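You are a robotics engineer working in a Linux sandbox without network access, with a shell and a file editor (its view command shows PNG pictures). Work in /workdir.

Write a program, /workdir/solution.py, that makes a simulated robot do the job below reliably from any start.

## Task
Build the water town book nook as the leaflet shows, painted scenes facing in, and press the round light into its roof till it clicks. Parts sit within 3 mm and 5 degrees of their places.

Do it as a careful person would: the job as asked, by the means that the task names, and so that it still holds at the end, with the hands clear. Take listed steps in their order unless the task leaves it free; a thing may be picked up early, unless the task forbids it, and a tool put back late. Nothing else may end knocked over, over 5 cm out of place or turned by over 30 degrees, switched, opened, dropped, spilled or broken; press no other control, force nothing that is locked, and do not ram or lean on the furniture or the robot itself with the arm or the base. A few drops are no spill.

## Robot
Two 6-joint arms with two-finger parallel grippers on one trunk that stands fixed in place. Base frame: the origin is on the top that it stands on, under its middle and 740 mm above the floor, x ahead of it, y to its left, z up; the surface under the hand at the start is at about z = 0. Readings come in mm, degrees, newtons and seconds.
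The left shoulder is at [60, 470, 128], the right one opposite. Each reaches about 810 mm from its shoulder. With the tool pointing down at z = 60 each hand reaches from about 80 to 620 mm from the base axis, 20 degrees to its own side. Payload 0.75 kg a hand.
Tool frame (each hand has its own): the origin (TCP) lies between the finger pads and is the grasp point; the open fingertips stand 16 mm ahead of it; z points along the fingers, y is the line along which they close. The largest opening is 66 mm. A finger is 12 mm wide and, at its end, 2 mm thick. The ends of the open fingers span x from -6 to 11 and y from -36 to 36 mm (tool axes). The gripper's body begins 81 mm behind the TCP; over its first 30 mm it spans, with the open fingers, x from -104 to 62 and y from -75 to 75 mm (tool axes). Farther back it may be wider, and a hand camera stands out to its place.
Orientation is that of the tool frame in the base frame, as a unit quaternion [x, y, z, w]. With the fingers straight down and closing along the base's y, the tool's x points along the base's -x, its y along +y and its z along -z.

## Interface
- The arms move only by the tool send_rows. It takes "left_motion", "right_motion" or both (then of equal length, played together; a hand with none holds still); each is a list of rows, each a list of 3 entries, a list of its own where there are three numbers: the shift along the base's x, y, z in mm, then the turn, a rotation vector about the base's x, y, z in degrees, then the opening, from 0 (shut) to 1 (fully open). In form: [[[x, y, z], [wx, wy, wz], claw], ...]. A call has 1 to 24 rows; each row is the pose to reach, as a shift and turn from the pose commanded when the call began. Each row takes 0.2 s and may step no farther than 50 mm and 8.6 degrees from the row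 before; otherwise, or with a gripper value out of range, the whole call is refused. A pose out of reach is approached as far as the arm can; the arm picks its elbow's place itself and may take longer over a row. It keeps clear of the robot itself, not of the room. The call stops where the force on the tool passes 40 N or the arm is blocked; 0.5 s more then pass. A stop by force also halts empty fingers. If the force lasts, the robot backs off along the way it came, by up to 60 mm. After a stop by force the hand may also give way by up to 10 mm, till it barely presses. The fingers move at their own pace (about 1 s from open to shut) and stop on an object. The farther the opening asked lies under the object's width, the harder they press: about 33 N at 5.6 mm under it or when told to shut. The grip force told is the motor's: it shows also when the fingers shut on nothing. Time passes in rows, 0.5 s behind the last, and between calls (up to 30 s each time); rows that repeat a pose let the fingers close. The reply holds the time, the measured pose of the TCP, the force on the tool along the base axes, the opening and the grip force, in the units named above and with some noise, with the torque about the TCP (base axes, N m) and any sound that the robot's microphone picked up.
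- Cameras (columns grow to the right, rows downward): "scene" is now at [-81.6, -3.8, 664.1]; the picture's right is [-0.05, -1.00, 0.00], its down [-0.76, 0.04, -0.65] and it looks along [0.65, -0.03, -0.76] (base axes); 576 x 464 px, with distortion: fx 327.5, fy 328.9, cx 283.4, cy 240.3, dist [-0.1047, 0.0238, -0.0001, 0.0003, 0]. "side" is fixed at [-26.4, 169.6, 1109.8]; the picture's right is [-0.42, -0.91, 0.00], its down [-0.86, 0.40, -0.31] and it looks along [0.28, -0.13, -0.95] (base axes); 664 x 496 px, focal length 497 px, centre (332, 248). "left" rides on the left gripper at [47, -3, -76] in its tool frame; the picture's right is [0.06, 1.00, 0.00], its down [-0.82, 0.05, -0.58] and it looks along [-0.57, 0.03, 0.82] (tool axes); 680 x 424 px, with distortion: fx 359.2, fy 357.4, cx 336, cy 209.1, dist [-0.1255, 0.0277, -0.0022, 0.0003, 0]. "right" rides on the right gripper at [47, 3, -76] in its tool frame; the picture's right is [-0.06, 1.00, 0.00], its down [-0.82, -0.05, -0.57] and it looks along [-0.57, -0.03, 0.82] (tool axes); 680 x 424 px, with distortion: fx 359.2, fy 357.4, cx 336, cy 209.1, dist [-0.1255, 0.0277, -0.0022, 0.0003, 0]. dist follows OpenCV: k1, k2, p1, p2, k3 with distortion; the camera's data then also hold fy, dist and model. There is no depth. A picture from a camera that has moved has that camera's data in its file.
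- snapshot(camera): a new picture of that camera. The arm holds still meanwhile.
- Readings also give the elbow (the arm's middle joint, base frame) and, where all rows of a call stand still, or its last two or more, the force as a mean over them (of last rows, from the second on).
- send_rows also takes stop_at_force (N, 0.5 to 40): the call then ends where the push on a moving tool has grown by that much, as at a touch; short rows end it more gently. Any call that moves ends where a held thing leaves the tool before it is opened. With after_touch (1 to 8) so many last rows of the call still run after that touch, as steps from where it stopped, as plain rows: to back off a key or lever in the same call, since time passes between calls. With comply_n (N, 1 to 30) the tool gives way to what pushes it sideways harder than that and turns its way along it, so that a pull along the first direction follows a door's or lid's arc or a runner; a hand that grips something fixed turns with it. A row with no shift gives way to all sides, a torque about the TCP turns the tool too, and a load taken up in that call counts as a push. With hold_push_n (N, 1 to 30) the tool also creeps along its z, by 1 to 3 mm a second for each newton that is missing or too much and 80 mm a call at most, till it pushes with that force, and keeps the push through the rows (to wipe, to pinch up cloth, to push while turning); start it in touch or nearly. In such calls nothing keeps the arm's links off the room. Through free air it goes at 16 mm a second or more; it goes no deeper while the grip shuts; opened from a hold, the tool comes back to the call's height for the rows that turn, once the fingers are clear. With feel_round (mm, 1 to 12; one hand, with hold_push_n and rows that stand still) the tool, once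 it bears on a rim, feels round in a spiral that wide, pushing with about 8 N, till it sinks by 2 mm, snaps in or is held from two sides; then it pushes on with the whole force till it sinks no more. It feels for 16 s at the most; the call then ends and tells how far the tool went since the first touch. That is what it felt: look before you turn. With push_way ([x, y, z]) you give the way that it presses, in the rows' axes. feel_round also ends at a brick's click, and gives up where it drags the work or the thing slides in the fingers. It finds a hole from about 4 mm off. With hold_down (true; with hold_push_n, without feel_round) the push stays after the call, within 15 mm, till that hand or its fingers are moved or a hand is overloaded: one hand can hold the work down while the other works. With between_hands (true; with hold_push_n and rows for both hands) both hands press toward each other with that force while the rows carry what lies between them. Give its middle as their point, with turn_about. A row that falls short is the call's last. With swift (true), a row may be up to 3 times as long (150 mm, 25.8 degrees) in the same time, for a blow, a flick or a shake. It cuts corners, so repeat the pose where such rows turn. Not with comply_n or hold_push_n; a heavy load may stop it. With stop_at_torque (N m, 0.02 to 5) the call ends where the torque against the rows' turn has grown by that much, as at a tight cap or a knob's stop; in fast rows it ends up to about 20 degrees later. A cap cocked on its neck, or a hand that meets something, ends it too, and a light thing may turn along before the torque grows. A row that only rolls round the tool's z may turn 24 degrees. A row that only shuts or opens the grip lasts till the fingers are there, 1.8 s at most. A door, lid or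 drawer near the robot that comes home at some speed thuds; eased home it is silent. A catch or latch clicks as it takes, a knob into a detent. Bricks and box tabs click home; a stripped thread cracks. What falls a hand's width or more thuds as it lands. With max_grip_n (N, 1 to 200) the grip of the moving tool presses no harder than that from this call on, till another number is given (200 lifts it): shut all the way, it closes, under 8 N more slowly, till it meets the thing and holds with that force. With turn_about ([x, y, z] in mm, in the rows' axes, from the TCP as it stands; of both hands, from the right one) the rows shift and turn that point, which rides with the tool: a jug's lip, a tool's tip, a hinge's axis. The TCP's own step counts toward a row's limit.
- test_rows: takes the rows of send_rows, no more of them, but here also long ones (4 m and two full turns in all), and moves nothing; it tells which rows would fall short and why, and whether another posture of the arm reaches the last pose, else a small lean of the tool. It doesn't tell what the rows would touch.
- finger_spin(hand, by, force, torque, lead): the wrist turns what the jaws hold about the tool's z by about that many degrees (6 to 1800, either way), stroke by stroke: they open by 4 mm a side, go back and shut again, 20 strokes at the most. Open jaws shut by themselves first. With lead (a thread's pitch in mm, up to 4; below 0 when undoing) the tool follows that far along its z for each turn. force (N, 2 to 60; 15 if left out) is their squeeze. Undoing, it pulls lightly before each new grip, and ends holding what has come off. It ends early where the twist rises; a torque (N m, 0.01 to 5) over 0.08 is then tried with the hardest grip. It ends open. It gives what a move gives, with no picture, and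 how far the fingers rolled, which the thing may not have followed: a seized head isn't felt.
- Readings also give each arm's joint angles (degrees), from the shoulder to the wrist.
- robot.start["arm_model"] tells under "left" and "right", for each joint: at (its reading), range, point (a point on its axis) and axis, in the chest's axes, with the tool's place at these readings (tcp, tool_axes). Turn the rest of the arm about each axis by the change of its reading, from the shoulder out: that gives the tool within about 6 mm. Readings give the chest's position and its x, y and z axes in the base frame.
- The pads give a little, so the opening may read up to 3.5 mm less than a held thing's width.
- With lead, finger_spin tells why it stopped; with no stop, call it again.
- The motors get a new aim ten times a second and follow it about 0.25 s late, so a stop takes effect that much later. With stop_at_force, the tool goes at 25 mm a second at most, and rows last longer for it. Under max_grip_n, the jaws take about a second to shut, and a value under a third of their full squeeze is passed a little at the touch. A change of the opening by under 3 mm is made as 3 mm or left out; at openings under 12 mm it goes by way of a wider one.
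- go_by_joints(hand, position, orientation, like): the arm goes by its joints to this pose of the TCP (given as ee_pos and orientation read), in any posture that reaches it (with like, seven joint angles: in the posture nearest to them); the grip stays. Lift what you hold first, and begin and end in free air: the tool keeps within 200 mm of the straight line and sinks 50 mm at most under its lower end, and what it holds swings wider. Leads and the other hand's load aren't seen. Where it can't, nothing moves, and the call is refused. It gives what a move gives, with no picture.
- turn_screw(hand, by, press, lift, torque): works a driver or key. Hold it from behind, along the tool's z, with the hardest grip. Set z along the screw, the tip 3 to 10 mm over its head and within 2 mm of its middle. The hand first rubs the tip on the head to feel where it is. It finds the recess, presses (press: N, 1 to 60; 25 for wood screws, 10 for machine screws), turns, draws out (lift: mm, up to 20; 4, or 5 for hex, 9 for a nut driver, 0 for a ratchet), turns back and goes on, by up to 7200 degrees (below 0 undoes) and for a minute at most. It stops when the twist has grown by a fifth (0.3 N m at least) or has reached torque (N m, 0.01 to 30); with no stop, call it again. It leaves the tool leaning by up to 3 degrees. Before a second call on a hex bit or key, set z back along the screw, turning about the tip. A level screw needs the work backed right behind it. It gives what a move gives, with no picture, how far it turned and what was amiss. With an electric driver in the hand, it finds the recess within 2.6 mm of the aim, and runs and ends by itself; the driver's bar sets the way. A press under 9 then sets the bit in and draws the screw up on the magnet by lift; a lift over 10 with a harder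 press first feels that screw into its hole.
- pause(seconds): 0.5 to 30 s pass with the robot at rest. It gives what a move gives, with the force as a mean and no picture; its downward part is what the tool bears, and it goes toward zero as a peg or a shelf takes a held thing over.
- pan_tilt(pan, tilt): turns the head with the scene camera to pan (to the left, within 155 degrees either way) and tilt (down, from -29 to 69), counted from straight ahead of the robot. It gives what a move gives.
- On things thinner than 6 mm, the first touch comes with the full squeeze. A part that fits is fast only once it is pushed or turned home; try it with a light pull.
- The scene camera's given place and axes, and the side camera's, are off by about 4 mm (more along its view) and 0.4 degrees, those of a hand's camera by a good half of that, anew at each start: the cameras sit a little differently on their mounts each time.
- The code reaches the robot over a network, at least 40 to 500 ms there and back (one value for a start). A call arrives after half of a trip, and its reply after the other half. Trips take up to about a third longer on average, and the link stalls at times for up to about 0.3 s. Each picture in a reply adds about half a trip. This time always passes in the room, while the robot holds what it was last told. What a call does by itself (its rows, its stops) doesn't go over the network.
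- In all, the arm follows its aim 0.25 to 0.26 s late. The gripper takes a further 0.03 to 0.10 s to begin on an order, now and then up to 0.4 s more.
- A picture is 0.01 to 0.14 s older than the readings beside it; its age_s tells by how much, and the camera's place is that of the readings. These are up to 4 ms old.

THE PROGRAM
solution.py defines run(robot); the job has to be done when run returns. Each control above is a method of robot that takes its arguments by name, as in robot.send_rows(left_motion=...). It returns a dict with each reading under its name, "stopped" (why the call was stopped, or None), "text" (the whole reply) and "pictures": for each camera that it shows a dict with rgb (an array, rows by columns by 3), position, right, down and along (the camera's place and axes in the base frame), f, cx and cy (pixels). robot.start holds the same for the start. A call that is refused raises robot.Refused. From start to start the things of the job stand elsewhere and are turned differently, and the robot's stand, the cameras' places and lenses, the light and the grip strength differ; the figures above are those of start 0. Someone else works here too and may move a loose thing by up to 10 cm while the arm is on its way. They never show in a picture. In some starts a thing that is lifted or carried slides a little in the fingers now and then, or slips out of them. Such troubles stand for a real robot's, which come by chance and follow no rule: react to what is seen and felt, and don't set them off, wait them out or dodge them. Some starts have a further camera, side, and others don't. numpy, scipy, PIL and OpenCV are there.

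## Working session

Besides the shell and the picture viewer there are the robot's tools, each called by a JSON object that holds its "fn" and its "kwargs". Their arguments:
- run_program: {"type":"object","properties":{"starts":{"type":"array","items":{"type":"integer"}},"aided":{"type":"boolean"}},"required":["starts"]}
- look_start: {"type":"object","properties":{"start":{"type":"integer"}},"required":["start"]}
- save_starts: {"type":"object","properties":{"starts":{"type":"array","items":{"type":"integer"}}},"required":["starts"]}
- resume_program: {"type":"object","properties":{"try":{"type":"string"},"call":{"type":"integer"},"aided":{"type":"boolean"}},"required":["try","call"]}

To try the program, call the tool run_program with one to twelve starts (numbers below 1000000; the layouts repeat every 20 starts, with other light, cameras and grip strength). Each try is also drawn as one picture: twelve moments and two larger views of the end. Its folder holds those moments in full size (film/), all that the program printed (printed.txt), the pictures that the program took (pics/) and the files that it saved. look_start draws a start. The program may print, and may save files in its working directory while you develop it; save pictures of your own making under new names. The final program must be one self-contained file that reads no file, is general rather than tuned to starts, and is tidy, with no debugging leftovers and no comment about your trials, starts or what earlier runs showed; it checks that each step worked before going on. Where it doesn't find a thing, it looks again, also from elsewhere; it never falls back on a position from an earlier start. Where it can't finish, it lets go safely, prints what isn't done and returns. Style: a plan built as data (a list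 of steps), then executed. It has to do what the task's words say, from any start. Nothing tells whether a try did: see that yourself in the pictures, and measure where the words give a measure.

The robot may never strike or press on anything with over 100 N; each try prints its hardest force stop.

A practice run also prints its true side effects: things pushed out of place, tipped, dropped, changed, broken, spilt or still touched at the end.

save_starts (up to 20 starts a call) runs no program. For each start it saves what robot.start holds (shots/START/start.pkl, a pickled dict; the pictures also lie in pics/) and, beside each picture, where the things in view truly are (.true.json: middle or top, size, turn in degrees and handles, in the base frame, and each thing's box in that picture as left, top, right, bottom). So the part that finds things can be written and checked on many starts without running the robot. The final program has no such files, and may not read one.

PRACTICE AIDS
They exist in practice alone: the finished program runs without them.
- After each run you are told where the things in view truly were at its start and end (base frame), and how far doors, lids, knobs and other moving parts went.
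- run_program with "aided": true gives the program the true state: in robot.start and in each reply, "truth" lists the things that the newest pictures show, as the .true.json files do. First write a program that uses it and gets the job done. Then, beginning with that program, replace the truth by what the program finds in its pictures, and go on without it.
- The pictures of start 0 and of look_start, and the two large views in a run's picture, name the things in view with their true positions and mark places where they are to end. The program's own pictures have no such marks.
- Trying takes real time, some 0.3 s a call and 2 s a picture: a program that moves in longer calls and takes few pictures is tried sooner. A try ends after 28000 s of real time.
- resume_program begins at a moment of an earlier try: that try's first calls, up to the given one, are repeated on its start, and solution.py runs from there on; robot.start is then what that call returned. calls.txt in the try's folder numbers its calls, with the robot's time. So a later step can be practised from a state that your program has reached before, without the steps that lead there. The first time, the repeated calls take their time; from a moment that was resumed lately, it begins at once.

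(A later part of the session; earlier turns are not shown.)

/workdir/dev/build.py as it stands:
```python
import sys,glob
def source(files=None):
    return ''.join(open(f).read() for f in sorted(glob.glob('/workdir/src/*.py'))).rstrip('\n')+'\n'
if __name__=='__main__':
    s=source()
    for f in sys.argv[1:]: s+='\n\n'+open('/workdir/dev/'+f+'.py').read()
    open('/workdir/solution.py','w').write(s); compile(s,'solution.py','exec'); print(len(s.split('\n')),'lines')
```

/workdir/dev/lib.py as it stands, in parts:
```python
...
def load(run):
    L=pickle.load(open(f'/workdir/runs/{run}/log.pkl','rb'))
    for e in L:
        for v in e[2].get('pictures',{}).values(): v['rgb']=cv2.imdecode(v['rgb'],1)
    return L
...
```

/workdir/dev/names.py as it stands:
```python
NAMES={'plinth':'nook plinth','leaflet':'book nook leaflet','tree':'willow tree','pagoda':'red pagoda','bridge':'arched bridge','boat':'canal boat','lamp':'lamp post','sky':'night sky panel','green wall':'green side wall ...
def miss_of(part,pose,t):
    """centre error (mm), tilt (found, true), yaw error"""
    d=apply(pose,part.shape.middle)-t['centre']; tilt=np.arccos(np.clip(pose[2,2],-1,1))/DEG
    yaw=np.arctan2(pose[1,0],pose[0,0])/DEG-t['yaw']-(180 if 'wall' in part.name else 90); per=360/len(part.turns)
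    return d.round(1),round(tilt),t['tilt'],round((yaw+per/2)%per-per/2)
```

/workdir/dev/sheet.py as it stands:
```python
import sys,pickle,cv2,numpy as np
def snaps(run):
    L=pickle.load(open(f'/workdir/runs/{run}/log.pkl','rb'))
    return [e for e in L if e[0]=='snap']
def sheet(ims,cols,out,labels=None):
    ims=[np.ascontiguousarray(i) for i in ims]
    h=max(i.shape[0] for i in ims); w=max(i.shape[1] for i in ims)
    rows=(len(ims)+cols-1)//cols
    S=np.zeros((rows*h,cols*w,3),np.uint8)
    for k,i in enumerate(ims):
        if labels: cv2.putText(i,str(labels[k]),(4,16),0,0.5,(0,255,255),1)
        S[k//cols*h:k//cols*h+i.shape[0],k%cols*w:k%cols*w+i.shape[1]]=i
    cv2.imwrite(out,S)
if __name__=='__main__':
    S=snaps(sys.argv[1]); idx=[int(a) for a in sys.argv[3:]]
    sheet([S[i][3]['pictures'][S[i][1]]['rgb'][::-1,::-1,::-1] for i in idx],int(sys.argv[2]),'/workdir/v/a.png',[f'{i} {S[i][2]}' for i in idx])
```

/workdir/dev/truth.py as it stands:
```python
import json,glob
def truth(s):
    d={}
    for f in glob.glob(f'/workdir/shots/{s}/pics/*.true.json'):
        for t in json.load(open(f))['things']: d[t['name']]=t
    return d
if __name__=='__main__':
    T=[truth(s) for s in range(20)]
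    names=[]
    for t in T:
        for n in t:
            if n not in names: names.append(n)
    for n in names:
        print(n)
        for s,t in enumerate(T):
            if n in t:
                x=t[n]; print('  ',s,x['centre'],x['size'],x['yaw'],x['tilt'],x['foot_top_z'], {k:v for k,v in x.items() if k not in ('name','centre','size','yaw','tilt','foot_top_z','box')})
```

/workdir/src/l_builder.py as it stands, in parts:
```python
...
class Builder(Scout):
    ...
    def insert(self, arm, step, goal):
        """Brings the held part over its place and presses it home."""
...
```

```bash
cd /workdir; cat src/l_builder.py src/m_plan.py dev/rec.py dev/trace.py dev/e2.py dev/mock.py dev/ov.py
```

```text
# ------------------------------------------------------------------ taking and placing

class Study:
    """A part and the parts that it goes onto, fitted together to the views of both hands."""

    def __init__(self, room, part, links, seats, views):
        self.plinth, self.part, self.links, self.views = room.plinth, part, links, views
        self.seats = {seat: Unknown(seat.pose, 1, 1) for seat in seats}
        self.unknowns = list(dict.fromkeys([link for link in links if isinstance(link, Unknown)]
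                                           + list(self.seats.values()) + [view.camera for view in views]))
        self.sights = [sight for view in views for sight in self.sights_in(view)]

    def sights_in(self, view):
        return ([view.sight(self.part.shape, self.links), view.sight(self.plinth.shape, [self.plinth.pose])]
                + [view.sight(seat.shape, [unknown]) for seat, unknown in self.seats.items()])

    @property
    def pose(self):
        return links_of(self.links)[0]

    def fit(self, reaches=(9, 4, 3)):
        """Tells whether the part and what it goes onto were found."""
        fit(self.sights, self.unknowns, reaches)
        self.matches = [match_of([sight for sight in self.sights if (sight.shape is self.part.shape) == own])
                        for own in (True, False)]
        return min(self.matches) > 0.45

    def doubts(self, views):
        """How far the part's tips would be in doubt, with each of these views added."""
        tips = np.repeat(apply(self.pose, self.part.tips), 3, axis=0)
        ways = np.tile(np.diag([1, 1, 0.5]), (len(self.part.tips), 1))
        slopes = slopes_of(self.links, tips, ways, self.unknowns)
        for seat in self.seats.values():
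            slopes -= slopes_of([seat], tips, ways, self.unknowns) / len(self.seats)
        known, doubts = firmness_of(self.unknowns) + sum(sight.firmness(self.unknowns) for sight in self.sights), []
        for view in views:
            firmness = (block_diag(known, firmness_of([view.camera]))
                        + sum(sight.firmness(self.unknowns + [view.camera]) for sight in self.sights_in(view)))
            doubts.append(np.trace(slopes @ np.linalg.inv(firmness)[:-6, :-6] @ slopes.T) / len(self.part.tips))
        return np.sqrt(doubts)

    def goal(self):
        """Where the part belongs, turned as it nearly is, and shifted as far as its seats are off their places."""
        goal = min(self.part.goals(self.plinth), key=lambda goal: gap(goal, self.pose)[1])
        point = apply(goal, self.part.tip)
        places = [apply(unknown.pose @ inv(self.plinth.pose @ seat.place), point) for seat, unknown in self.seats.items()]
        return shift(*np.mean(places or [point], axis=0) - point) @ goal


class Builder(Scout):
    """Takes the parts and puts them in their places."""

    def locate(self, part, views, mm=5, degrees=5):
        """Finds a part near where it was, as the hand whose views these are will meet it."""
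        best = (0.0, None)
        lying = abs(part.pose[2, 2]) < 0.5 and len(part.rests) > 3
        for roll in (0, 30, 60) if lying else (0,):
            middle = apply(part.pose, part.shape.middle)
            unknown = Unknown(shift(*middle), (mm, mm, 2.5), degrees)
            links = [unknown, shift(*-middle) @ part.pose @ turn("z", roll)]
            sights = [view.sight(part.shape, links) for view in views]
            fit(sights, [unknown], (24, 12, 5, 3) if mm > 2 else (8, 4, 3))
            best = max(best, (match_of(sights), links_of(links)[0]), key=lambda one: one[0])
        self.match = best[0]
        if best[0] > 0.45:
            part.pose = best[1]
        return best[0] > 0.45

    def find_again(self, arm, part):
        around, part.pose, views = apply(part.pose, part.shape.middle) * (1, 1, 0), None, []
        for _ in range(3):
            with contextlib.suppress(Trouble):
                views.append(self.look_over(arm, around, views))
        self.find([part], views)
        if part.pose is None:
            raise Trouble(f"the {part.name} is not to be found")

    def plan_move(self, part):
        goals = part.goals(self.plinth)[::1 + len(part.turns) // 10]
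        for arm in self.arms:
            self.park(arm)
        move = best_move(self.room, part, goals, self.arms)
        for count in (50, 150):
            if move is None or move.cost > 5 + count // 100 * 9:
                move = best_move(self.room, part, goals, self.arms, free_spots(self.room, part, count))
        if move is None:
            raise Trouble(f"no hand can take the {part.name} where it lies")
        return move

    def come_to(self, part):
        """Brings an open hand before a part. Returns the move to be made."""
        for _ in range(4):
            move = self.plan_move(part)
            arm = move.arm
            arm.claw = wide(move.grip) / FULL_OPENING
            arm.travel(arm.solve(part.pose @ move.tool @ APPROACH[-1]))
            far, before = self.eyes.take(arm.hand), part.pose
            if not self.locate(part, [far]):
                self.find_again(arm, part)
                continue
            if move.final:
                move = best_move(self.room, part, part.goals(self.plinth)[::1 + len(part.turns) // 10], [arm], haste=0.02)
            else:
                part.pose = min((part.pose @ turn("z", roll) for roll in range(-60, 1, 30)), key=lambda pose: gap(pose, before)[1])
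            if move and np.all(np.less(gap(arm.pose, part.pose @ move.tool @ APPROACH[-1]), (16, 17))):
                return move, far
        raise Trouble(f"the hand does not get to the {part.name}")

    def take(self, part):
        """Takes a part and lifts it. Returns the move that it was taken for."""
        move, far = self.come_to(part)
        arm, weights = move.arm, np.array([1, 1, 1, 30, 30, 30])
        arm.glide(part.pose @ move.tool @ APPROACH[2])
        arm.wait()
        near = self.eyes.take(arm.hand)
        grasp = part.pose @ move.tool
        before = part.pose
        if not self.locate(part, [far, near], 2, 2):
            raise Trouble(f"the {part.name} is not where it was")
        part.pose = min((part.pose @ turn("z", roll) for roll in range(-60, 1, 30)), key=lambda pose: gap(pose, before)[1])
        grasp = part.pose @ move.tool
        arm.settle(grasp @ APPROACH[1], np.zeros(3), weights, 1.5, 3)
        arm.settle(grasp, np.zeros(3), weights, 0.8, 4)
        arm.open_to(0)
        arm.stay()
        if not -5 < arm.opening - move.grip.width < 3 or arm.opening < 1:
            raise Trouble(f"the fingers have missed the {part.name}")
        arm.load, arm.hold, part.state = part, inv(arm.pose) @ part.pose, "held"
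        arm.glide(shift(z=LIFT) @ arm.pose, 6)
        return move

    def study_load(self, arm, seats, views):
        slip = Unknown(np.eye(4), (2, 1, 2), (2, 4, 2))
        return Study(self.room, arm.load, views[0].tool + [slip, arm.hold], seats, views)

    def post_helper(self, arm, seats, goal):
        """Brings the other hand's camera to where it sees best how the held part meets its place."""
        helper, part, tool = arm.other, arm.load, goal @ inv(arm.hold)
        later = [thing for pose in (tool, tool @ APPROACH[-1]) for thing in arm.body(arm.solve(pose))]
        helper.open_to(FULL_OPENING)
        target = apply(goal, part.tip) + (part.depth + part.shape.radius / 5) * UP
        postures = viewpoints(helper, target, (130 + part.shape.radius / 2, 300), (10, 65), helper.margin() + 3, 6000,
                              self.room.obstacles(helper) + later)[:70]
        study = self.study_load(arm, seats, self.eyes.imagine(arm, arm.joints[None]))
        self.doubts = study.doubts(self.eyes.imagine(helper, postures))
        self.go_to_one(helper, postures, 3 * np.log(self.doubts) + effort(helper.joints, postures) / 1000)

    def sight_load(self, arm, seats):
        """Measures how the held part stands. Returns where it has to go."""
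        arm.wait()
        study = self.study_load(arm, seats, [self.eyes.take(one.hand) for one in (arm, arm.other)])
        self.study = study
        if not study.fit():
            raise Trouble(f"the cameras do not make out the held {arm.load.name}")
        arm.hold = inv(arm.pose) @ study.pose
        return study.goal()

    def insert(self, arm, step, goal):
        """Brings the held part over its place and presses it home."""
        part, seats = arm.load, [self.room.parts[name] for name in step.onto]
        aside = self.plinth.pose[:3, :2] @ part.aside
        weights = np.r_[1, 1, 0.5, np.full(3, max(30, 0.6 * part.shape.radius))]

        def tool(height, share=0.0):
            return shift(*share * aside + (part.depth + height) * UP) @ goal @ inv(arm.hold)

        def settle(height, share=0.0, within=0.5, tries=6):
            arm.settle(tool(height, share), apply(arm.hold, part.tip), weights, within, tries)

        def height():
            return apply(arm.pose @ arm.hold, part.tip)[2] - apply(goal, part.tip)[2] - part.depth

        arm.travel(arm.solve(tool(16, 1)))
        self.post_helper(arm, seats, goal)
        goal = self.sight_load(arm, seats)
        settle(8, 1, 1.2)
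        if any(aside):
            settle(5, 0.3, 1)
        for _ in range(3):
            settle(4, 0.08)
            goal = self.sight_load(arm, seats)
            settle(2, 0.06)
            settle(-5, tries=2)
            if height() < -3:
                break
            settle(6, 0.3, 1.5)
        else:
            raise Trouble(f"the {part.name} does not go in")
        settle(-part.depth, within=1, tries=2)
        arm.bear(apply(arm.pose @ arm.hold, part.tip), step.force)
        arm.bear(apply(arm.pose @ arm.hold, part.tip), 0)
        return goal

    def let_go(self, arm, opening):
        part = arm.load
        part.pose, part.state, arm.load = arm.pose @ arm.hold, "loose", None
        arm.open_to(opening)
        arm.glide(arm.pose @ APPROACH[-1], 7)

    def lay_down(self, arm, target):
        """Leaves the held part on a free spot."""
        part = arm.load
        arm.travel(arm.solve(shift(z=25) @ target @ inv(arm.hold)))
        weights = np.array([0.3, 0.3, 1, 50, 50, 20])
        for height in (6, -1.5):
            arm.settle(shift(z=height) @ target @ inv(arm.hold), np.zeros(3), weights, 1.2, 2)

    def check(self, arm, part, step):
        """Looks whether a part sits in its place."""
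        arm.wait()
        place = Unknown(np.eye(4), (1.5, 1.5, 4), 2)
        study = Study(self.room, part, [part.pose, place], [self.room.parts[name] for name in step.onto],
                      [self.eyes.take(one.hand) for one in (arm, arm.other)])
        self.study = study
        found = study.fit()
        if found:
            part.pose = study.pose
        goal = study.goal()
        self.off = as_six(inv(goal) @ study.pose)
        return found and gap(goal @ shift(*part.shape.middle), study.pose @ shift(*part.shape.middle))[0] < 2.5

    def do(self, step):
        part = self.room.parts[step.part]
        for _ in range(4):
            move = self.take(part)
            if move.final:
                self.insert(move.arm, step, move.target)
                self.let_go(move.arm, loose(move.grip))
                if self.check(move.arm, part, step):
                    part.state = "placed"
                return
            self.lay_down(move.arm, move.target)
            self.let_go(move.arm, wide(move.grip))


# ------------------------------------------------------------------ the plan

@dataclass
class Step:
    part: str
    onto: tuple = ()  # what it rests on, if not the plinth
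    force: float = 15  # newtons, to press it home


PLAN = [
    Step("tree"),
    Step("pagoda"),
    Step("bridge"),
    Step("boat"),
    Step("lamp"),
    Step("sky"),
    Step("green wall"),
    Step("red wall"),
    Step("gate"),
    Step("beam", onto=("green wall", "red wall")),
    Step("roof", onto=("sky", "green wall", "red wall", "gate")),
    Step("light", onto=("roof",), force=25),
]
import pickle, time, traceback
np.set_printoptions(suppress=True, linewidth=200, precision=2)
class Recorder:
    def __init__(s, robot):
        s._r = robot; s.Refused = robot.Refused; s.start = robot.start; s.log = [('start', {}, s._pack(robot.start), {})]; s.note = {}; s.clock = 0
    def _pack(s, rep):
        rep = dict(rep)
        rep['pictures'] = {k: dict(v, rgb=cv2.imencode('.png', v['rgb'])[1]) for k, v in rep.get('pictures', {}).items()}
        return rep
    def __getattr__(s, name):
        def call(**kw):
            try: rep = getattr(s._r, name)(**kw)
            except s.Refused as e:
                s.log.append((name, kw, {'refused': str(e)}, {})); print('REFUSED', name, e); raise
            s.clock = rep.get('clock', s.clock)
            odd = {k: v for k, v in rep.items() if v and not k.startswith(('left', 'right', 'chest', 'head')) and k not in ('text', 'clock', 'truth', 'pictures')}
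            if odd and 'note' in globals(): note('    REPLY', name, odd)
            s.log.append((name, kw, s._pack(rep), {h: a.aim.copy() for h, a in s.note.items()}))
            return rep
        return call
def recorded(job):
    def run(robot):
        if type(robot).__name__ == 'Replay': return job(robot)
        rec = Recorder(robot); t = time.process_time()
        try: job(rec)
        except Exception: print(traceback.format_exc()[-1500:])
        finally: pickle.dump(rec.log, open('log.pkl', 'wb')); print('calls', len(rec.log), 'clock', rec.clock, 'cpu', round(time.process_time() - t))
    return run
# dev-only tracing: overlays and short notes
def _closeup(sights, centre, span, box=330):
    s0 = sights[0]; p = s0.picture; im = np.ascontiguousarray((255 * np.clip(p.rgb / 255., 0, 1) ** .7).astype(np.uint8)[:, :, ::-1])
    cam = links_of(s0.camera)[0]; q = apply(inv(cam), centre); c = p.pixels(q); z = box / (span * p.focal / np.linalg.norm(q))
    f = -1 if cam[2, 1] > 0 else 1
    M = np.array([[f * z, 0, box / 2 - f * z * c[0]], [0, f * z, box / 2 - f * z * c[1]]]); out = cv2.warpAffine(im, M, (box, box), flags=cv2.INTER_CUBIC)
    for s in sights:
        e = s.edges(1500)
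        if not len(e): continue
        o, st = e.evidence(p, 3); good = (st * np.exp(-.5 * o**2)).max(1)
        for u, g in zip(e.pixels @ M[:, :2].T + M[:, 2], good): cv2.circle(out, (int(round(u[0])), int(round(u[1]))), 0, (0, 255, 0) if g > .25 else (255, 0, 255), -1)
    return out
TR = {'n': 0, 'log': open('trace.txt', 'w'), 'b': None}
def note(*a, loud=False):
    b = TR['b']; t = ' '.join(str(x) for x in a)
    TR['log'].write('%4d %6.1f %s\n' % (len(b.robot.log), b.robot.clock, t)); TR['log'].flush()
    if loud: print(t)
def _wrap(cls, name, after=None, before=None):
    f = getattr(cls, name)
    def g(self, *a, **k):
        if before: before(self, *a, **k)
        try: r = f(self, *a, **k)
        except Trouble as e:
            if not getattr(e, 'noted', 0): note('TROUBLE in', name, e, loud=True); e.noted = 1
            raise
        if after: after(self, r, *a, **k)
        return r
    setattr(cls, name, g)
def _six(s): return '%s %s' % (s[:3].round(1), (s[3:] / DEG).round(1))
def _save(ims, label):
    TR['n'] += 1; im = np.hstack(ims); cv2.putText(im, '%d %s' % (TR['n'], label), (3, 14), 0, .45, (0, 255, 255), 1); cv2.imwrite('o%03d.jpg' % TR['n'], im)
def _study(st, r, *a, **k):
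    part = st.part; centre = (apply(st.pose, part.tip) + apply(st.pose, part.shape.middle)) / 2
    _save([_closeup([s for s in st.sights if s.picture is v.picture], centre, 60 + 1.7 * part.shape.radius) for v in st.views], '%s %.2f %.2f' % (part.name, *st.matches))
    g = st.goal(); note('  study o%d' % TR['n'], np.round(st.matches, 2), 'tip off', (apply(st.pose, part.tip) - apply(g, part.tip)).round(1), (as_six(st.pose @ inv(g))[3:] / DEG).round(1),
         'slip', [_six(as_six(u.pose)) for u in st.links if isinstance(u, Unknown)][-1], 'cam', [np.linalg.norm(as_six(inv(v.camera.guess) @ v.camera.pose)[:3]).round(1).item() for v in st.views])
def _locate(b, r, part, views, *a, **k):
    v = views[-1]; _save([_closeup([v.sight(part.shape, [part.pose])], apply(part.pose, part.shape.middle), 40 + 2 * part.shape.radius)], '%s %.2f' % (part.name, b.match))
    note('  locate o%d' % TR['n'], r, round(b.match, 2), _six(as_six(inv(TR['p']) @ part.pose)))
_wrap(Study, 'fit', _study)
_wrap(Builder, 'locate', _locate, lambda b, part, *a, **k: TR.update(p=part.pose))
_wrap(Arm, 'steer', lambda a, r, goal, point, w: note('    steer', a.hand[0], _six(TR['m']), '->', _six(a.miss(goal, apply(a.pose, TR['pt']))), 'F', a.force, r.get('sound') or ''),
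      lambda a, goal, point, w: TR.update(m=a.miss(goal, point), pt=apply(inv(a.pose), point)))
_wrap(Arm, 'bear', lambda a, r, point, n, **k: note('    bear', n, 'moved', (apply(a.pose, TR['pt']) - point).round(1), _six(as_six(inv(TR['p0']) @ a.pose)), 'F', a.force, 'w', a.opening, r.get('sound') or ''),
      lambda a, point, n, **k: TR.update(pt=apply(inv(a.pose), point), p0=a.pose))
_wrap(Arm, 'open_to', lambda a, r, w: note('    open', a.hand[0], w, '->', a.opening))
_wrap(Builder, 'plan_move', lambda b, m, part: note('move', part.name, m.arm.hand, 'cost %.1f' % m.cost, 'lean', round(np.arccos(-m.tool[2, 2]) / DEG), 'final' if m.final else m.target[:3, 3].round()))
_wrap(Builder, 'post_helper', lambda b, r, *a: note('  helper doubts', np.sort(b.doubts)[[0, len(b.doubts) // 2, -1]], len(b.doubts)))
_wrap(Builder, 'check', lambda b, r, arm, part, step: note('CHECK', part.name, r, _six(b.off), loud=not r))
_wrap(Scout, 'find', lambda b, r, parts, views, **k: note('found', len(views), 'views; missing', [p.name for p in parts if p.pose is None]))
for _n in ('take', 'insert', 'let_go', 'lay_down', 'come_to', 'find_again'): _wrap(Builder, _n, None, lambda *a, _n=_n, **k: note(' ', _n))
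def save_state(b, name):
    pickle.dump({'calls': len(b.robot.log) - 1, 'gains': b.eyes.gains, 'parts': {n: (p.pose, p.state) for n, p in b.room.parts.items()},
                 'arms': {a.hand: dict(cal=(a.calibration.values, a.calibration.spread, a.calibration.seen, a.calibration.mount_seen), aim=a.aim, way=a.way, trim=a.trim, claw=a.claw) for a in b.arms}}, open('state_%s.pkl' % name.replace(' ', '_'), 'wb'))
@recorded
def run(robot):
    b = Builder(robot); robot.note = b.room.arms; TR['b'] = b
    b.survey()
    for step in PLAN:
        save_state(b, step.part)
        b.do(step)
# kinematic mock: no vision, perfect joints. usage: mock.py layouts...
exec(open('/workdir/dev/g1.py').read().split("if __name__")[0])
import traceback
class Mock:
    class Refused(Exception): pass
    def __init__(s,k):
        s.start=pickle.load(open(f'/workdir/shots/{k}/start.pkl','rb')); s.rep=dict(s.start,stopped=None); s.clock=0; s.calls=0; s.pics=0
        s.aim={h:reading(s.start,h) for h in HANDS}; s.log=[]
    def put(s,h):
        q=solve_joints(SHOULDERS[h],s.aim[h]); a=s.b.room.arms[h]
        if np.isnan(q).any(): print('OUT OF REACH',h); raise SystemExit
        P=chain(SHOULDERS[h],q+DROOP*weight_on_joints(q)-FRICTION*a.way)[3]
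        s.rep[h+'_ee_pos']=P[:3,3]; s.rep[h+'_orientation']=Rotation.from_matrix(P[:3,:3]).as_quat()
    def send_rows(s,**kw):
        s.calls+=1
        for h in HANDS:
            if h+'_motion' in kw:
                rows=kw[h+'_motion']; d,w,c=rows[-1]; A=s.aim[h]; s.clock+=.2*len(rows)+.8
                s.aim[h]=frame(Rotation.from_rotvec(w,degrees=True).as_matrix()@A[:3,:3],A[:3,3]+d); s.put(h)
                s.rep[h+'_gripper_width']=max(66*c,s.width if c==0 else 0)
        return s.rep
    def go_by_joints(s,hand,position,orientation,like=None): s.aim[hand]=frame(Rotation.from_quat(orientation).as_matrix(),position); s.put(hand); return s.rep
    def pause(s,seconds): s.clock+=seconds; return s.rep
    def pan_tilt(s,**k): return s.rep
    def snapshot(s,camera): s.pics+=1; return {'pictures':{camera:s.start['pictures'][camera]}}
def fit(sights,unknowns,reaches=0):
    for s in sights: s.match,s.length=.9,500
Eyes.orient=lambda s,v: (setattr(v.camera,'spread',Calibration.NOISE),True)[1]
Eyes.balance=lambda s,v: None
_pm=Builder.come_to
def pm(b,part):
    r=_pm(b,part); m=r[0]; b.robot.width=m.grip.width; print(' %s:%s%d%s'%(part.name[:3],m.arm.hand[0],round(np.arccos(-m.tool[2,2])/DEG),'' if m.final else '>'),end=''); return r
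Builder.come_to=pm
_ph=Builder.post_helper
def ph(b,*a): _ph(b,*a); print('(%.2f/%d)'%(b.doubts.min(),len(b.doubts)),end='',flush=True)
Builder.post_helper=ph
Arm.bear=lambda *a,**k:{}
for k in map(int,sys.argv[1:]):
    W=world(k).room.parts; rob=Mock(k); b=Builder(rob); rob.b=b; t=time.time(); print(k,end='')
    Eyes.search=lambda s,part,views:(.9,W[part.name].pose if W[part.name].pose is not None else shift(355,397,3))
    try:
        b.survey()
        for step in PLAN:
            try: b.do(step)
            except Trouble as e:
                print(' !!',step.part,e); p=b.room.parts[step.part]; p.pose=p.goals(b.plinth)[0]; p.state='placed'
                for a in b.arms: a.load=None
    except Exception: print(traceback.format_exc()[-900:])
    print(' | clock',round(rob.clock),'calls',rob.calls,'pics',rob.pics,'cpu',round(time.time()-t))
import sys,cv2,numpy as np
# ov.py run:n,n,n run:n ... -> v/a.png (rows packed to 1320 px)
tiles=[]
for a in sys.argv[1:]:
    run,ns=a.split(':')
    for n in ns.split(','):
        im=cv2.imread(f'/workdir/runs/{run}/o{int(n):03d}.jpg'); tiles+=[im[:,k:k+330] for k in range(0,im.shape[1],330)]
sys.path.insert(0,'/workdir/dev'); from sheet import sheet
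sheet(tiles,4,'/workdir/v/a.png')
```

```bash
cd /workdir; ls runs/008_start3 | head -40; grep -v REPLY runs/008_start3/trace.txt | cut -c1-190 | head -70; cat dev/lib.py | head -80
```

```text
calls.txt
film
film.png
log.pkl
o001.jpg
o002.jpg
o003.jpg
o004.jpg
o005.jpg
o006.jpg
o007.jpg
o008.jpg
o009.jpg
o010.jpg
pics
printed.txt
solution.py
state_pagoda.pkl
state_tree.pkl
trace.txt
  55  149.5 found 19 views; missing []
  55  149.5   take
  55  149.5   come_to
  55  149.5 move tree left cost 5.5 lean 70 final
  57  184.3   locate o1 True 0.69 [-4.6 -2.8 -0.3] [-0.8  2.7  1.4]
  60  188.5   locate o2 True 0.7 [1.4 0.1 0.2] [-0.4 -0.9 61.8]
  61  191.6     steer l [ -0.3   4.5 -15.3] [ 0.4 -1.8 -0.3] -> [ 0.2 -0.1  1.1] [ 0.7 -0.6 -0.4] F [ 1.  -0.6  2.2] 
  62  193.4     steer l [ 0.4  3.4 -6.1] [ 0.7 -0.6 -0.4] -> [-0.6 -0.6  0.2] [0.  0.1 0.2] F [-0.7  0.3  2.9] 
  63  194.8     steer l [-0.6 -0.6  0.2] [0.  0.1 0.2] -> [-0.1 -0.5  0.7] [ 0.1 -0.  -0. ] F [ 0.4 -0.5  1.5] 
  64  196.2     steer l [-0.1 -0.5  0.7] [ 0.1 -0.  -0. ] -> [0.7 0.2 0.8] [-0.3  0.3  0.4] F [ 1.6 -0.9  2.4] 
  65  197.7     steer l [0.7 0.2 0.8] [-0.3  0.3  0.4] -> [ 0.7 -0.1  0.5] [-0.5  0.5  0.3] F [-0.3  0.6  0.8] 
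  66  199.5     open l 0 -> 34.2
  68  203.3   insert
  71  213.1     open r 66 -> 65.9
  73  220.9   helper doubts [0.63 0.84 1.06] 70
  76  222.2   study o3 [0.49 0.79] tip off [-0.3 -0.9 30.1] [-0.6  1.   1. ] slip [-0.4 -0.5  2.1] [-0.9  1.2 -0.7] cam [0.9, 1.6]
  77  225.0     steer l [ 0.3  0.9 -8.1] [ 0.6 -1.  -1. ] -> [-1.5 -0.5 -0.1] [ 0.  -0.2  0. ] F [ 1.1 -2.4  1.9] 
  78  226.4     steer l [-1.5 -0.5 -0.1] [ 0.  -0.2  0. ] -> [-0.  -0.1  0.4] [-0.  -0.2  0.1] F [ 0.7 -1.8  2.4] 
  79  227.8     steer l [-0.  -0.1 -3.6] [-0.  -0.2  0.1] -> [-0.2  0.1 -0.6] [ 0.5  0.1 -0.2] F [ 0.7 -0.1  1.9] 
  82  229.1   study o4 [0.47 0.8 ] tip off [ 0.4 -0.2 19.4] [-0.5 -0.3  1.4] slip [ 0.2  0.1 -0.9] [-1.3 -0.3 -0.4] cam [1.4, 1.6]
  83  231.6     steer l [-0.4  0.2 -3.4] [ 0.5  0.3 -1.4] -> [ 0.2 -0.   1. ] [-0.7  0.  -0.5] F [ 0.7 -3.1  0.9] 
  84  233.1     steer l [ 0.2 -0.   1. ] [-0.7  0.  -0.5] -> [ 0.5 -0.   1.3] [-0.6  0.2 -0.7] F [ 1.  -1.2  0.4] 
  85  234.5     steer l [ 0.5 -0.   1.3] [-0.6  0.2 -0.7] -> [-0.8 -0.2 -0.3] [-0.4  0.7 -0.9] F [0.1 0.7 1.8] 
  86  235.9     steer l [-0.8 -0.2 -0.3] [-0.4  0.7 -0.9] -> [-0.5 -0.4  0.2] [-0.7  0.7 -0.7] F [-0.5  3.1  2.4] 
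  87  237.3     steer l [-0.5 -0.4  0.2] [-0.7  0.7 -0.7] -> [0.8 0.4 1.4] [-0.8  0.6 -0.5] F [0.5 1.  0.4] 
  88  238.8     steer l [0.8 0.4 1.4] [-0.8  0.6 -0.5] -> [ 0.8 -0.2  1.4] [-0.9  0.6 -0.6] F [0.1 1.2 0.5] 
  89  240.2     steer l [ 0.8 -0.2 -5.6] [-0.9  0.6 -0.6] -> [-0.3  0.9 -0.9] [-0.3  0.9 -0. ] F [ 0.8 -3.5  0.6] 
  90  241.6     steer l [-0.3  0.9 -0.9] [-0.3  0.9 -0. ] -> [-0.   0.5  0. ] [-0.1  0.9 -0.1] F [ 1.6 -3.1  1.2] 
  91  243.3     steer l [-0.   0.5 -9. ] [-0.1  0.9 -0.1] -> [-0.4  0.5 -5.8] [ 0.4  1.1 -0.3] F [-0.7  1.4  4.2] 
  92  244.7     steer l [-0.4  0.5 -5.8] [ 0.4  1.1 -0.3] -> [-0.8  0.3 -5.6] [-0.1  1.4 -0.2] F [-1.2  4.2  6.2] 
  93  246.9     bear 15 moved [ 0.8  0.  -3.1] [ 2.7 -0.5  1.7] [0.3 0.  0.5] F [-3.3  1.8 19.4] w 34.2 
  94  249.2     bear 0 moved [ 0.2 -0.2 -0.4] [ 0.3 -0.2  0.3] [ 0. -0. -0.] F [-0.1  2.2  2.9] w 34.2 
  94  249.2   let_go
  95  250.8     open l 41 -> 41.0
  99  254.9   study o5 [0.58 0.77] tip off [0.4 1.  0.5] [ 2.3 -1.  -1.9] slip [-1.3  1.5 -1.6] [ 1.8  0.3 -1.7] cam [0.4, 1.7]
  99  254.9 CHECK tree True [0.4 1.  0.5] [ 2.3 -1.  -1.9]
  99  254.9   take
  99  254.9   come_to
 103  270.7 move pagoda left cost 2.6 lean 20 final
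 105  275.6   locate o6 True 0.73 [ 0.6 -0.3 -4.2] [ 1.6 -0.3  0.2]
 108  279.4   locate o7 True 0.7 [-0.1 -0.2  0.7] [-0.4  0.   0. ]
 109  282.1     steer l [  2.1  -3.2 -14.3] [ 0.1 -0.2  0.1] -> [0.2 0.1 1.3] [-0.2 -0.7 -0.2] F [-5.2  6.1 -0.5] 
 110  284.0     steer l [ 2.5 -1.  -6.3] [-0.2 -0.7 -0.2] -> [-0.4 -0.3 -2. ] [-0.5 -0.1 -0. ] F [-5.1  6.4  0. ] 
 111  285.4     steer l [-0.4 -0.3 -2. ] [-0.5 -0.1 -0. ] -> [0.1 0.7 0.4] [-0.4 -0.5 -0.2] F [-4.8  7.6 -0.2] 
 112  286.8     steer l [0.1 0.7 0.4] [-0.4 -0.5 -0.2] -> [-0.1 -1.  -0.1] [-0.8 -0.5  0.1] F [-4.9  6.8 -0.8] 
 113  288.2     steer l [-0.1 -1.  -0.1] [-0.8 -0.5  0.1] -> [-0.2 -0.   0.5] [-0.8 -0.6 -0.1] F [-4.2  5.9 -0.7] 
 114  290.1     open l 0 -> 22.7
 116  293.9   insert
 119  303.7     open r 66 -> 65.9
 121  312.9   helper doubts [0.32 0.36 0.39] 70
 124  314.2   study o8 [0.69 0.9 ] tip off [ 1.7 -0.2 35.1] [-2.2 -0.3  0.3] slip [ 0.8 -0.1 -2.5] [ 0.4 -1.3  0.1] cam [1.8, 2.5]
 125  317.2     steer l [ -1.7   0.2 -13.1] [ 2.2  0.3 -0.3] -> [ 1.6 -2.7  0.4] [ 0.4 -1.2  0.5] F [-8.3 11.6 -3.4] 
 126  318.9     steer l [ 1.6 -2.7  0.4] [ 0.4 -1.2  0.5] -> [-0.9  1.5 -3.5] [ 0.9 -0.9  0.6] F [ 1.5 -1.3  2.6] 
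 127  320.3     steer l [-0.9  1.5 -3.5] [ 0.9 -0.9  0.6] -> [ 0.8 -0.7  6.2] [ 0.3 -1.5  0. ] F [ 3.2 -4.8  1.7] 
 128  321.9     steer l [ 0.8 -0.7  6.2] [ 0.3 -1.5  0. ] -> [-0.9 -0.1 -5.2] [ 0.6 -1.   0.3] F [-1.1  3.3  0.4] 
 129  323.4     steer l [-0.9 -0.1 -5.2] [ 0.6 -1.   0.3] -> [ 0.2 -0.1  1.2] [ 0.3 -1.5  0.3] F [-4.4  6.3 -0.2] 
 130  324.9     steer l [ 0.2 -0.1 -2.8] [ 0.3 -1.5  0.3] -> [ 0.7 -1.1  3. ] [ 0.  -1.6  0.3] F [ 1.7 -4.9  1.8] 
 131  326.3     steer l [ 0.7 -1.1  3. ] [ 0.  -1.6  0.3] -> [-1.6  2.2 -6.7] [ 0.9 -0.9  0.6] F [0.  0.2 2.4] 
 132  327.9     steer l [-1.6  2.2 -6.7] [ 0.9 -0.9  0.6] -> [ 1.3 -1.   6.5] [-0.1 -1.9  0.5] F [0.  0.3 0.4] 
 133  329.6     steer l [ 1.3 -1.   6.5] [-0.1 -1.9  0.5] -> [-0.4 -0.2  0.4] [ 0.1 -1.6 -0.1] F [ 2.  -2.7  1.1] 
 134  331.0     steer l [-0.4 -0.2  0.4] [ 0.1 -1.6 -0.1] -> [ 0.6 -1.3  6.2] [-0.5 -1.9  0.4] F [ 3.3 -4.6  0.2] 
 135  332.6     steer l [ 0.6 -1.3  6.2] [-0.5 -1.9  0.4] -> [-0.2 -0.3  0.9] [-0.1 -1.5  0.2] F [ 2.8 -5.2 -0.2] 
 138  333.9   study o9 [0.65 0.88] tip off [ 0.6 -0.3 17.4] [-0.6  1.4 -0.1] slip [-1.3  0.1  0.4] [ 0.  -0.5  0.2] cam [2.1, 2.3]
 139  336.5     steer l [-0.6  0.3 -1.4] [ 0.6 -1.4  0.1] -> [0.5 0.3 1.8] [ 0.6 -1.8  0.5] F [ 4.3 -7.9 -1.3] 
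 140  337.9     steer l [0.5 0.3 1.8] [ 0.6 -1.8  0.5] -> [-1.3  0.4 -3.2] [-0.1  0.2 -0.1] F [ 4.1 -5.6 -0.6] 
 141  339.4     steer l [-1.3  0.4 -3.2] [-0.1  0.2 -0.1] -> [ 1.5 -1.6  0. ] [-0.6 -0.3 -0.1] F [-2.9  4.5 -2.2] 
 142  340.8     steer l [ 1.5 -1.6  0. ] [-0.6 -0.3 -0.1] -> [ 0.1  0.8 -2.7] [-0.1  0.  -0.1] F [-2.4  3.9 -0.7] 
 143  342.2     steer l [ 0.1  0.8 -2.7] [-0.1  0.  -0.1] -> [ 0.2  0.4 -0.6] [-0.1  0.1 -0. ] F [ 4.1 -5.4  1.3] 
 144  343.6     steer l [ 0.2  0.4 -0.6] [-0.1  0.1 -0. ] -> [0.3 0.1 0.8] [-0.3 -0.1  0. ] F [ 3.4 -7.3  1.7] 
 145  345.2     steer l [ 0.3  0.1 -6.2] [-0.3 -0.1  0. ] -> [-0.7  1.7 -6.4] [-0.1  0.1  0.2] F [-3.8  6.4 -0.3] 
import sys,pickle,time,glob,json,os; sys.path.insert(0,'/workdir/dev')
import build; exec(build.source())
from truth import truth
from sheet import sheet
np.set_printoptions(suppress=True,linewidth=200,precision=2)
exec(open('/workdir/dev/names.py').read())
def overlay(view,sights,gamma=.7,z=1):
    p=view.picture; im=np.ascontiguousarray((255*np.clip(p.rgb/255.,0,1)**gamma).astype(np.uint8)[:,:,::-1])
    if z!=1: im=cv2.resize(im,None,fx=z,fy=z,interpolation=cv2.INTER_CUBIC)
    for s in sights:
        e=s.edges(1500)
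        if not len(e): continue
        o,st=e.evidence(p,3); good=(st*np.exp(-.5*o**2)).max(1)
        for u,g in zip((e.pixels+.5)*z-.5,good): cv2.circle(im,(int(round(u[0])),int(round(u[1]))),0 if z<3 else 1,(0,255,0) if g>.25 else (255,0,255),-1)
    return im
def closeup(sights,box=360,gamma=.7,pad=12,dots=True):
    p=sights[0].picture; im=np.ascontiguousarray((255*np.clip(p.rgb/255.,0,1)**gamma).astype(np.uint8)[:,:,::-1])
    E=[s.edges(1500) for s in sights]
    px=p.pixels(apply(inv(links_of(sights[0].camera)[0])@links_of(sights[0].links)[0],sights[0].shape.corners)); px=np.clip(px,0,p.size)
    lo,hi=px.min(0)-pad,px.max(0)+pad; z=box/(hi-lo).max(); c=(lo+hi)/2
    f=-1 if links_of(sights[0].camera)[0][2,1]>0 else 1
    M=np.array([[f*z,0,box/2-f*z*c[0]],[0,f*z,box/2-f*z*c[1]]])
    out=cv2.warpAffine(im,M,(box,box),flags=cv2.INTER_CUBIC)
    for e in E:
        if not len(e) or not dots: continue
        o,s=e.evidence(p,3); good=(s*np.exp(-.5*o**2)).max(1)
        for u,g in zip(e.pixels@M[:,:2].T+M[:,2],good): cv2.circle(out,(int(round(u[0])),int(round(u[1]))),1 if z>2.5 else 0,(0,255,0) if g>.25 else (255,0,255),-1)
    return out
def load(run):
    L=pickle.load(open(f'/workdir/runs/{run}/log.pkl','rb'))
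    for e in L:
        for v in e[2].get('pictures',{}).values(): v['rgb']=cv2.imdecode(v['rgb'],1)
    return L
class EndOfLog(BaseException): pass
class Replay:
    replaying=True
    class Refused(Exception): pass
    def __init__(s,run,stop=10**9): s.log=load(run); s.start=s.log[0][2]; s.k=0; s.stop=stop; s.clock=0; s.note={}; s.warned=False
    def __getattr__(s,name):
        def call(**kw):
            s.k+=1
            if s.k>=min(len(s.log),s.stop): raise EndOfLog(f'end {s.k} {name}')
            n,kw0,rep,_=s.log[s.k]
            if n!=name: raise EndOfLog(f'diverged at {s.k}: {name} vs {n}')
            if n=='send_rows' and not s.warned:
                for k in kw0:
                    if k.endswith('motion') and (k not in kw or len(kw[k])!=len(kw0[k]) or np.abs(np.array(kw[k][-1][0])-kw0[k][-1][0]).max()>.5): print('(motion differs at',s.k,')'); s.warned=True
            if 'refused' in rep: raise s.Refused(rep['refused'])
            s.clock=rep.get('clock',s.clock); return rep
        return call
def reading(rep,h): return frame(Rotation.from_quat(rep[h+'_orientation']).as_matrix(),rep[h+'_ee_pos'])
class Feed:
    """hands out one logged reply"""
    def __init__(s,start): s.start=start
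    def snapshot(s,camera): return s.rep
def survey_views(run,learn=True):
    """rebuilds the views of a survey log without moving: (scout, views, truth)"""
    L=load(run); rob=Feed(L[0][2]); s=Scout(rob); V=[]; T={t['name']:t for e in L[::-1] for t in e[2].get('truth',[])}
    for n,kw,rep,_ in L[1:]:
        if 'left_ee_pos' in rep:
            for a in s.arms: a.take_in(rep)
        if n=='snapshot':
            rob.rep=rep; v=s.eyes.take(kw['camera']); V.append(v); v.ok=False
            if v.arm is None:
                m,pose=s.eyes.search(s.plinth,[v]); v.m=m
                if m>.15: s.plinth.pose=shift(*pose[:2,3],PLINTH_TOP)@turn('z',heading(pose)); s.eyes.balance(v)
            elif learn:
                v.prior=v.camera.pose.copy()
                if len(v.arm.calibration.seen)<6 and s.eyes.orient(v): s.eyes.balance(v); v.arm.calibration.learn(v.read,v.camera); v.ok=True
                else: v.camera.pose=v.prior; v.camera.spread=v.camera.doubt
    return s,V,T

def true_pose(s,part,T):
    """rough true pose in the scout's frame (upright parts only)"""
    t=T[NAMES[part.name]]; off=s.plinth.pose@inv(shift(*T['nook plinth']['centre'][:2],31))
    return off@shift(*t['centre'])@turn('z',t['yaw']+(180 if 'wall' in part.name else 90))@shift(*-part.shape.middle)
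def to_truth(s,T): return shift(*T['nook plinth']['centre'][:2],31)@inv(s.plinth.pose)
```

```bash
cd /workdir; ls runs/008_start3/pics | tail -30 | tr '\n' ' '; ls runs/008_start4/pics | tail -8| tr '\n' ' '; cat dev/crop.py; python - <<'E'
import sys; sys.path.insert(0,'dev')
from lib import *
for r in ('008_start3','008_start4'):
    L=load(r)
    print(r,[(i,e[1]['camera']) for i,e in enumerate(L) if e[0]=='snapshot'][-16:])
    for i in (0,98,99) if r[-1]=='3' else (0,len(L)-1):
        if i<len(L):
            for t in L[i][2].get('truth',[]):
                if 'tree' in t['name'] or 'willow' in t['name'] or 'plinth' in t['name']: print(i,t)
E
```

```text
081_left.json 081_left.png 099_left.json 099_left.png 100_right.json 100_right.png 105_left.json 105_left.png 106_right.json 106_right.png 124_left.json 124_left.png 125_right.json 125_right.png 133_left.json 133_left.png 136_left.json 136_left.png 153_left.json 153_left.png 154_right.json 154_right.png 168_left.json 168_left.png 169_right.json 169_right.png 193_left.json 193_left.png 194_right.json 194_right.png 090_left.json 090_left.png 093_left.json 093_left.png 112_left.json 112_left.png 113_right.json 113_right.png import sys; sys.path.insert(0,'/workdir/dev')
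from sheet import *
# crop run cols zoom size idx... : crop round the look-at point
S=snaps(sys.argv[1]); cols=int(sys.argv[2]); z=float(sys.argv[3]); n=int(sys.argv[4]); idx=[int(a) for a in sys.argv[5:]]
ims=[]
for i in idx:
    im=S[i][3]['pictures'][S[i][1]]['rgb'][:,:,::-1]
    cy=max(n//2,125); c=im[cy-n//2:cy+n//2,336-n//2:336+n//2][::-1,::-1]
    c=(255*(c/255.)**0.75).astype(np.uint8)
    ims.append(cv2.resize(c,None,fx=z,fy=z,interpolation=cv2.INTER_CUBIC))
sheet(ims,cols,'/workdir/v/a.png',[f'{i} {S[i][2]}' for i in idx])
008_start3 [(56, 'left'), (59, 'left'), (74, 'left'), (75, 'right'), (80, 'left'), (81, 'right'), (97, 'left'), (98, 'right'), (104, 'left'), (107, 'left'), (122, 'left'), (123, 'right'), (136, 'left'), (137, 'right'), (159, 'left'), (160, 'right')]
0 {'name': 'willow tree', 'centre': [368.0, 255.0, 27.0], 'size': [36.0, 36.0, 96.0], 'yaw': 36.0, 'tilt': 91, 'foot_top_z': [8.0, 46.0]}
0 {'name': 'nook plinth', 'centre': [320.0, -35.0, 20.0], 'size': [124.0, 180.0, 22.0], 'yaw': -90.0, 'tilt': 0, 'foot_top_z': [9.0, 31.0]}
98 {'name': 'willow tree', 'centre': [367.0, -9.0, 65.0], 'size': [36.0, 36.0, 96.0], 'yaw': 86.0, 'tilt': 0, 'foot_top_z': [17.0, 113.0]}
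98 {'name': 'nook plinth', 'centre': [320.0, -35.0, 20.0], 'size': [124.0, 180.0, 22.0], 'yaw': -90.0, 'tilt': 0, 'foot_top_z': [9.0, 31.0]}
99 {'name': 'willow tree', 'centre': [367.0, -9.0, 65.0], 'size': [36.0, 36.0, 96.0], 'yaw': 86.0, 'tilt': 0, 'foot_top_z': [17.0, 113.0]}
99 {'name': 'nook plinth', 'centre': [320.0, -35.0, 20.0], 'size': [124.0, 180.0, 22.0], 'yaw': -90.0, 'tilt': 0, 'foot_top_z': [9.0, 31.0]}
008_start4 [(34, 'right'), (36, 'right'), (39, 'right'), (42, 'right'), (44, 'right'), (46, 'right'), (48, 'right'), (50, 'right'), (54, 'left'), (57, 'left'), (59, 'left'), (63, 'left'), (68, 'left'), (71, 'left'), (87, 'left'), (88, 'right')]
0 {'name': 'willow tree', 'centre': [605.0, 204.0, 18.0], 'size': [36.0, 36.0, 96.0], 'yaw': 175.0, 'tilt': 91, 'foot_top_z': [-5.0, 42.0]}
0 {'name': 'nook plinth', 'centre': [320.0, 65.0, 20.0], 'size': [124.0, 180.0, 22.0], 'yaw': -90.0, 'tilt': 0, 'foot_top_z': [9.0, 31.0]}
88 {'name': 'willow tree', 'centre': [367.0, 92.0, 89.0], 'size': [36.0, 36.0, 96.0], 'yaw': 70.0, 'tilt': 4, 'foot_top_z': [39.0, 138.0]}
88 {'name': 'nook plinth', 'centre': [320.0, 65.0, 20.0], 'size': [124.0, 180.0, 22.0], 'yaw': -90.0, 'tilt': 0, 'foot_top_z': [9.0, 31.0]}
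```

```bash
cd /workdir; cat > dev/z.py <<'E'
import sys; sys.path.insert(0,'/workdir/dev')
from lib import *
# z.py run:call:cx:cy:half ...   zoomed crops (raw picture, turned upright)
tiles=[]; C={}
for a in sys.argv[1:]:
    run,i,cx,cy,h=a.split(':'); i,cx,cy,h=int(i),int(cx),int(cy),int(h)
    L=C.setdefault(run,None) or load(run); C[run]=L
    im=list(L[i][2]['pictures'].values())[0]['rgb'][::-1,::-1,::-1]
    im=cv2.copyMakeBorder(im,400,400,400,400,0); c=im[400+cy-h:400+cy+h,400+cx-h:400+cx+h]
    tiles.append(cv2.resize((255*(c/255.)**.7).astype(np.uint8),(640,640),interpolation=cv2.INTER_CUBIC))
sheet(tiles,2,'/workdir/v/a.png')
E
python dev/z.py 008_start3:98:340:212:340 008_start4:88:340:212:340
```

```text
(no output)
```

View /workdir/v/a.png

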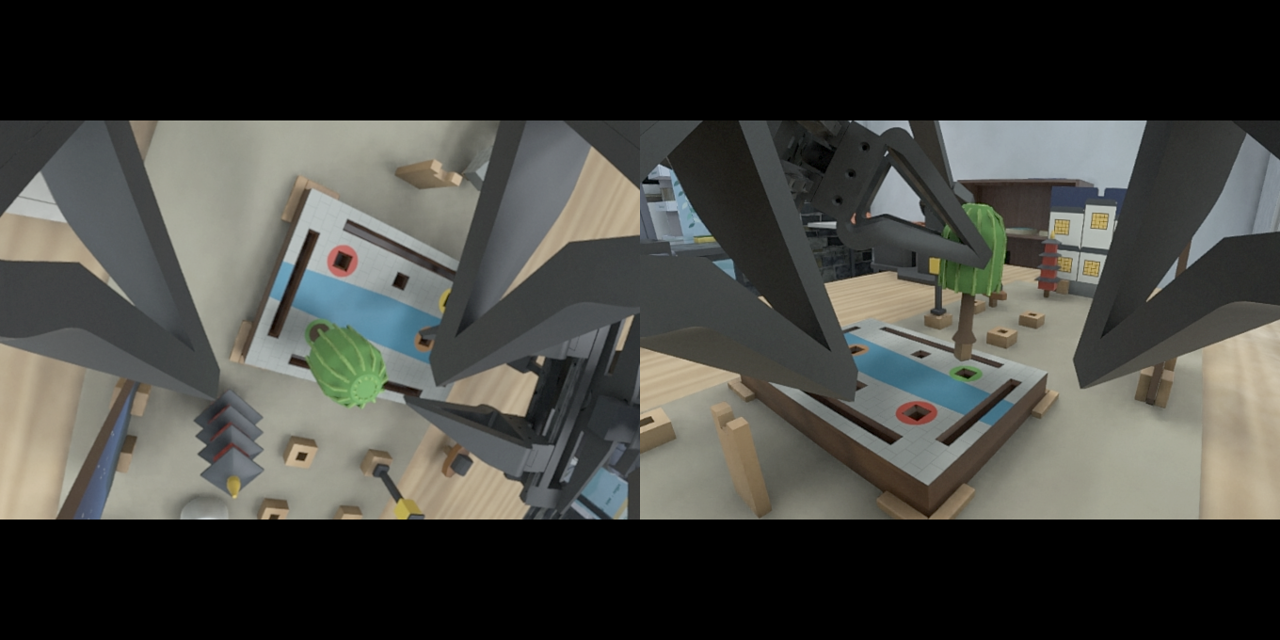

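```bash
cd /workdir; python dev/z.py 008_start3:98:368:262:60 008_start4:88:348:225:50
```

```text
(no output)
```

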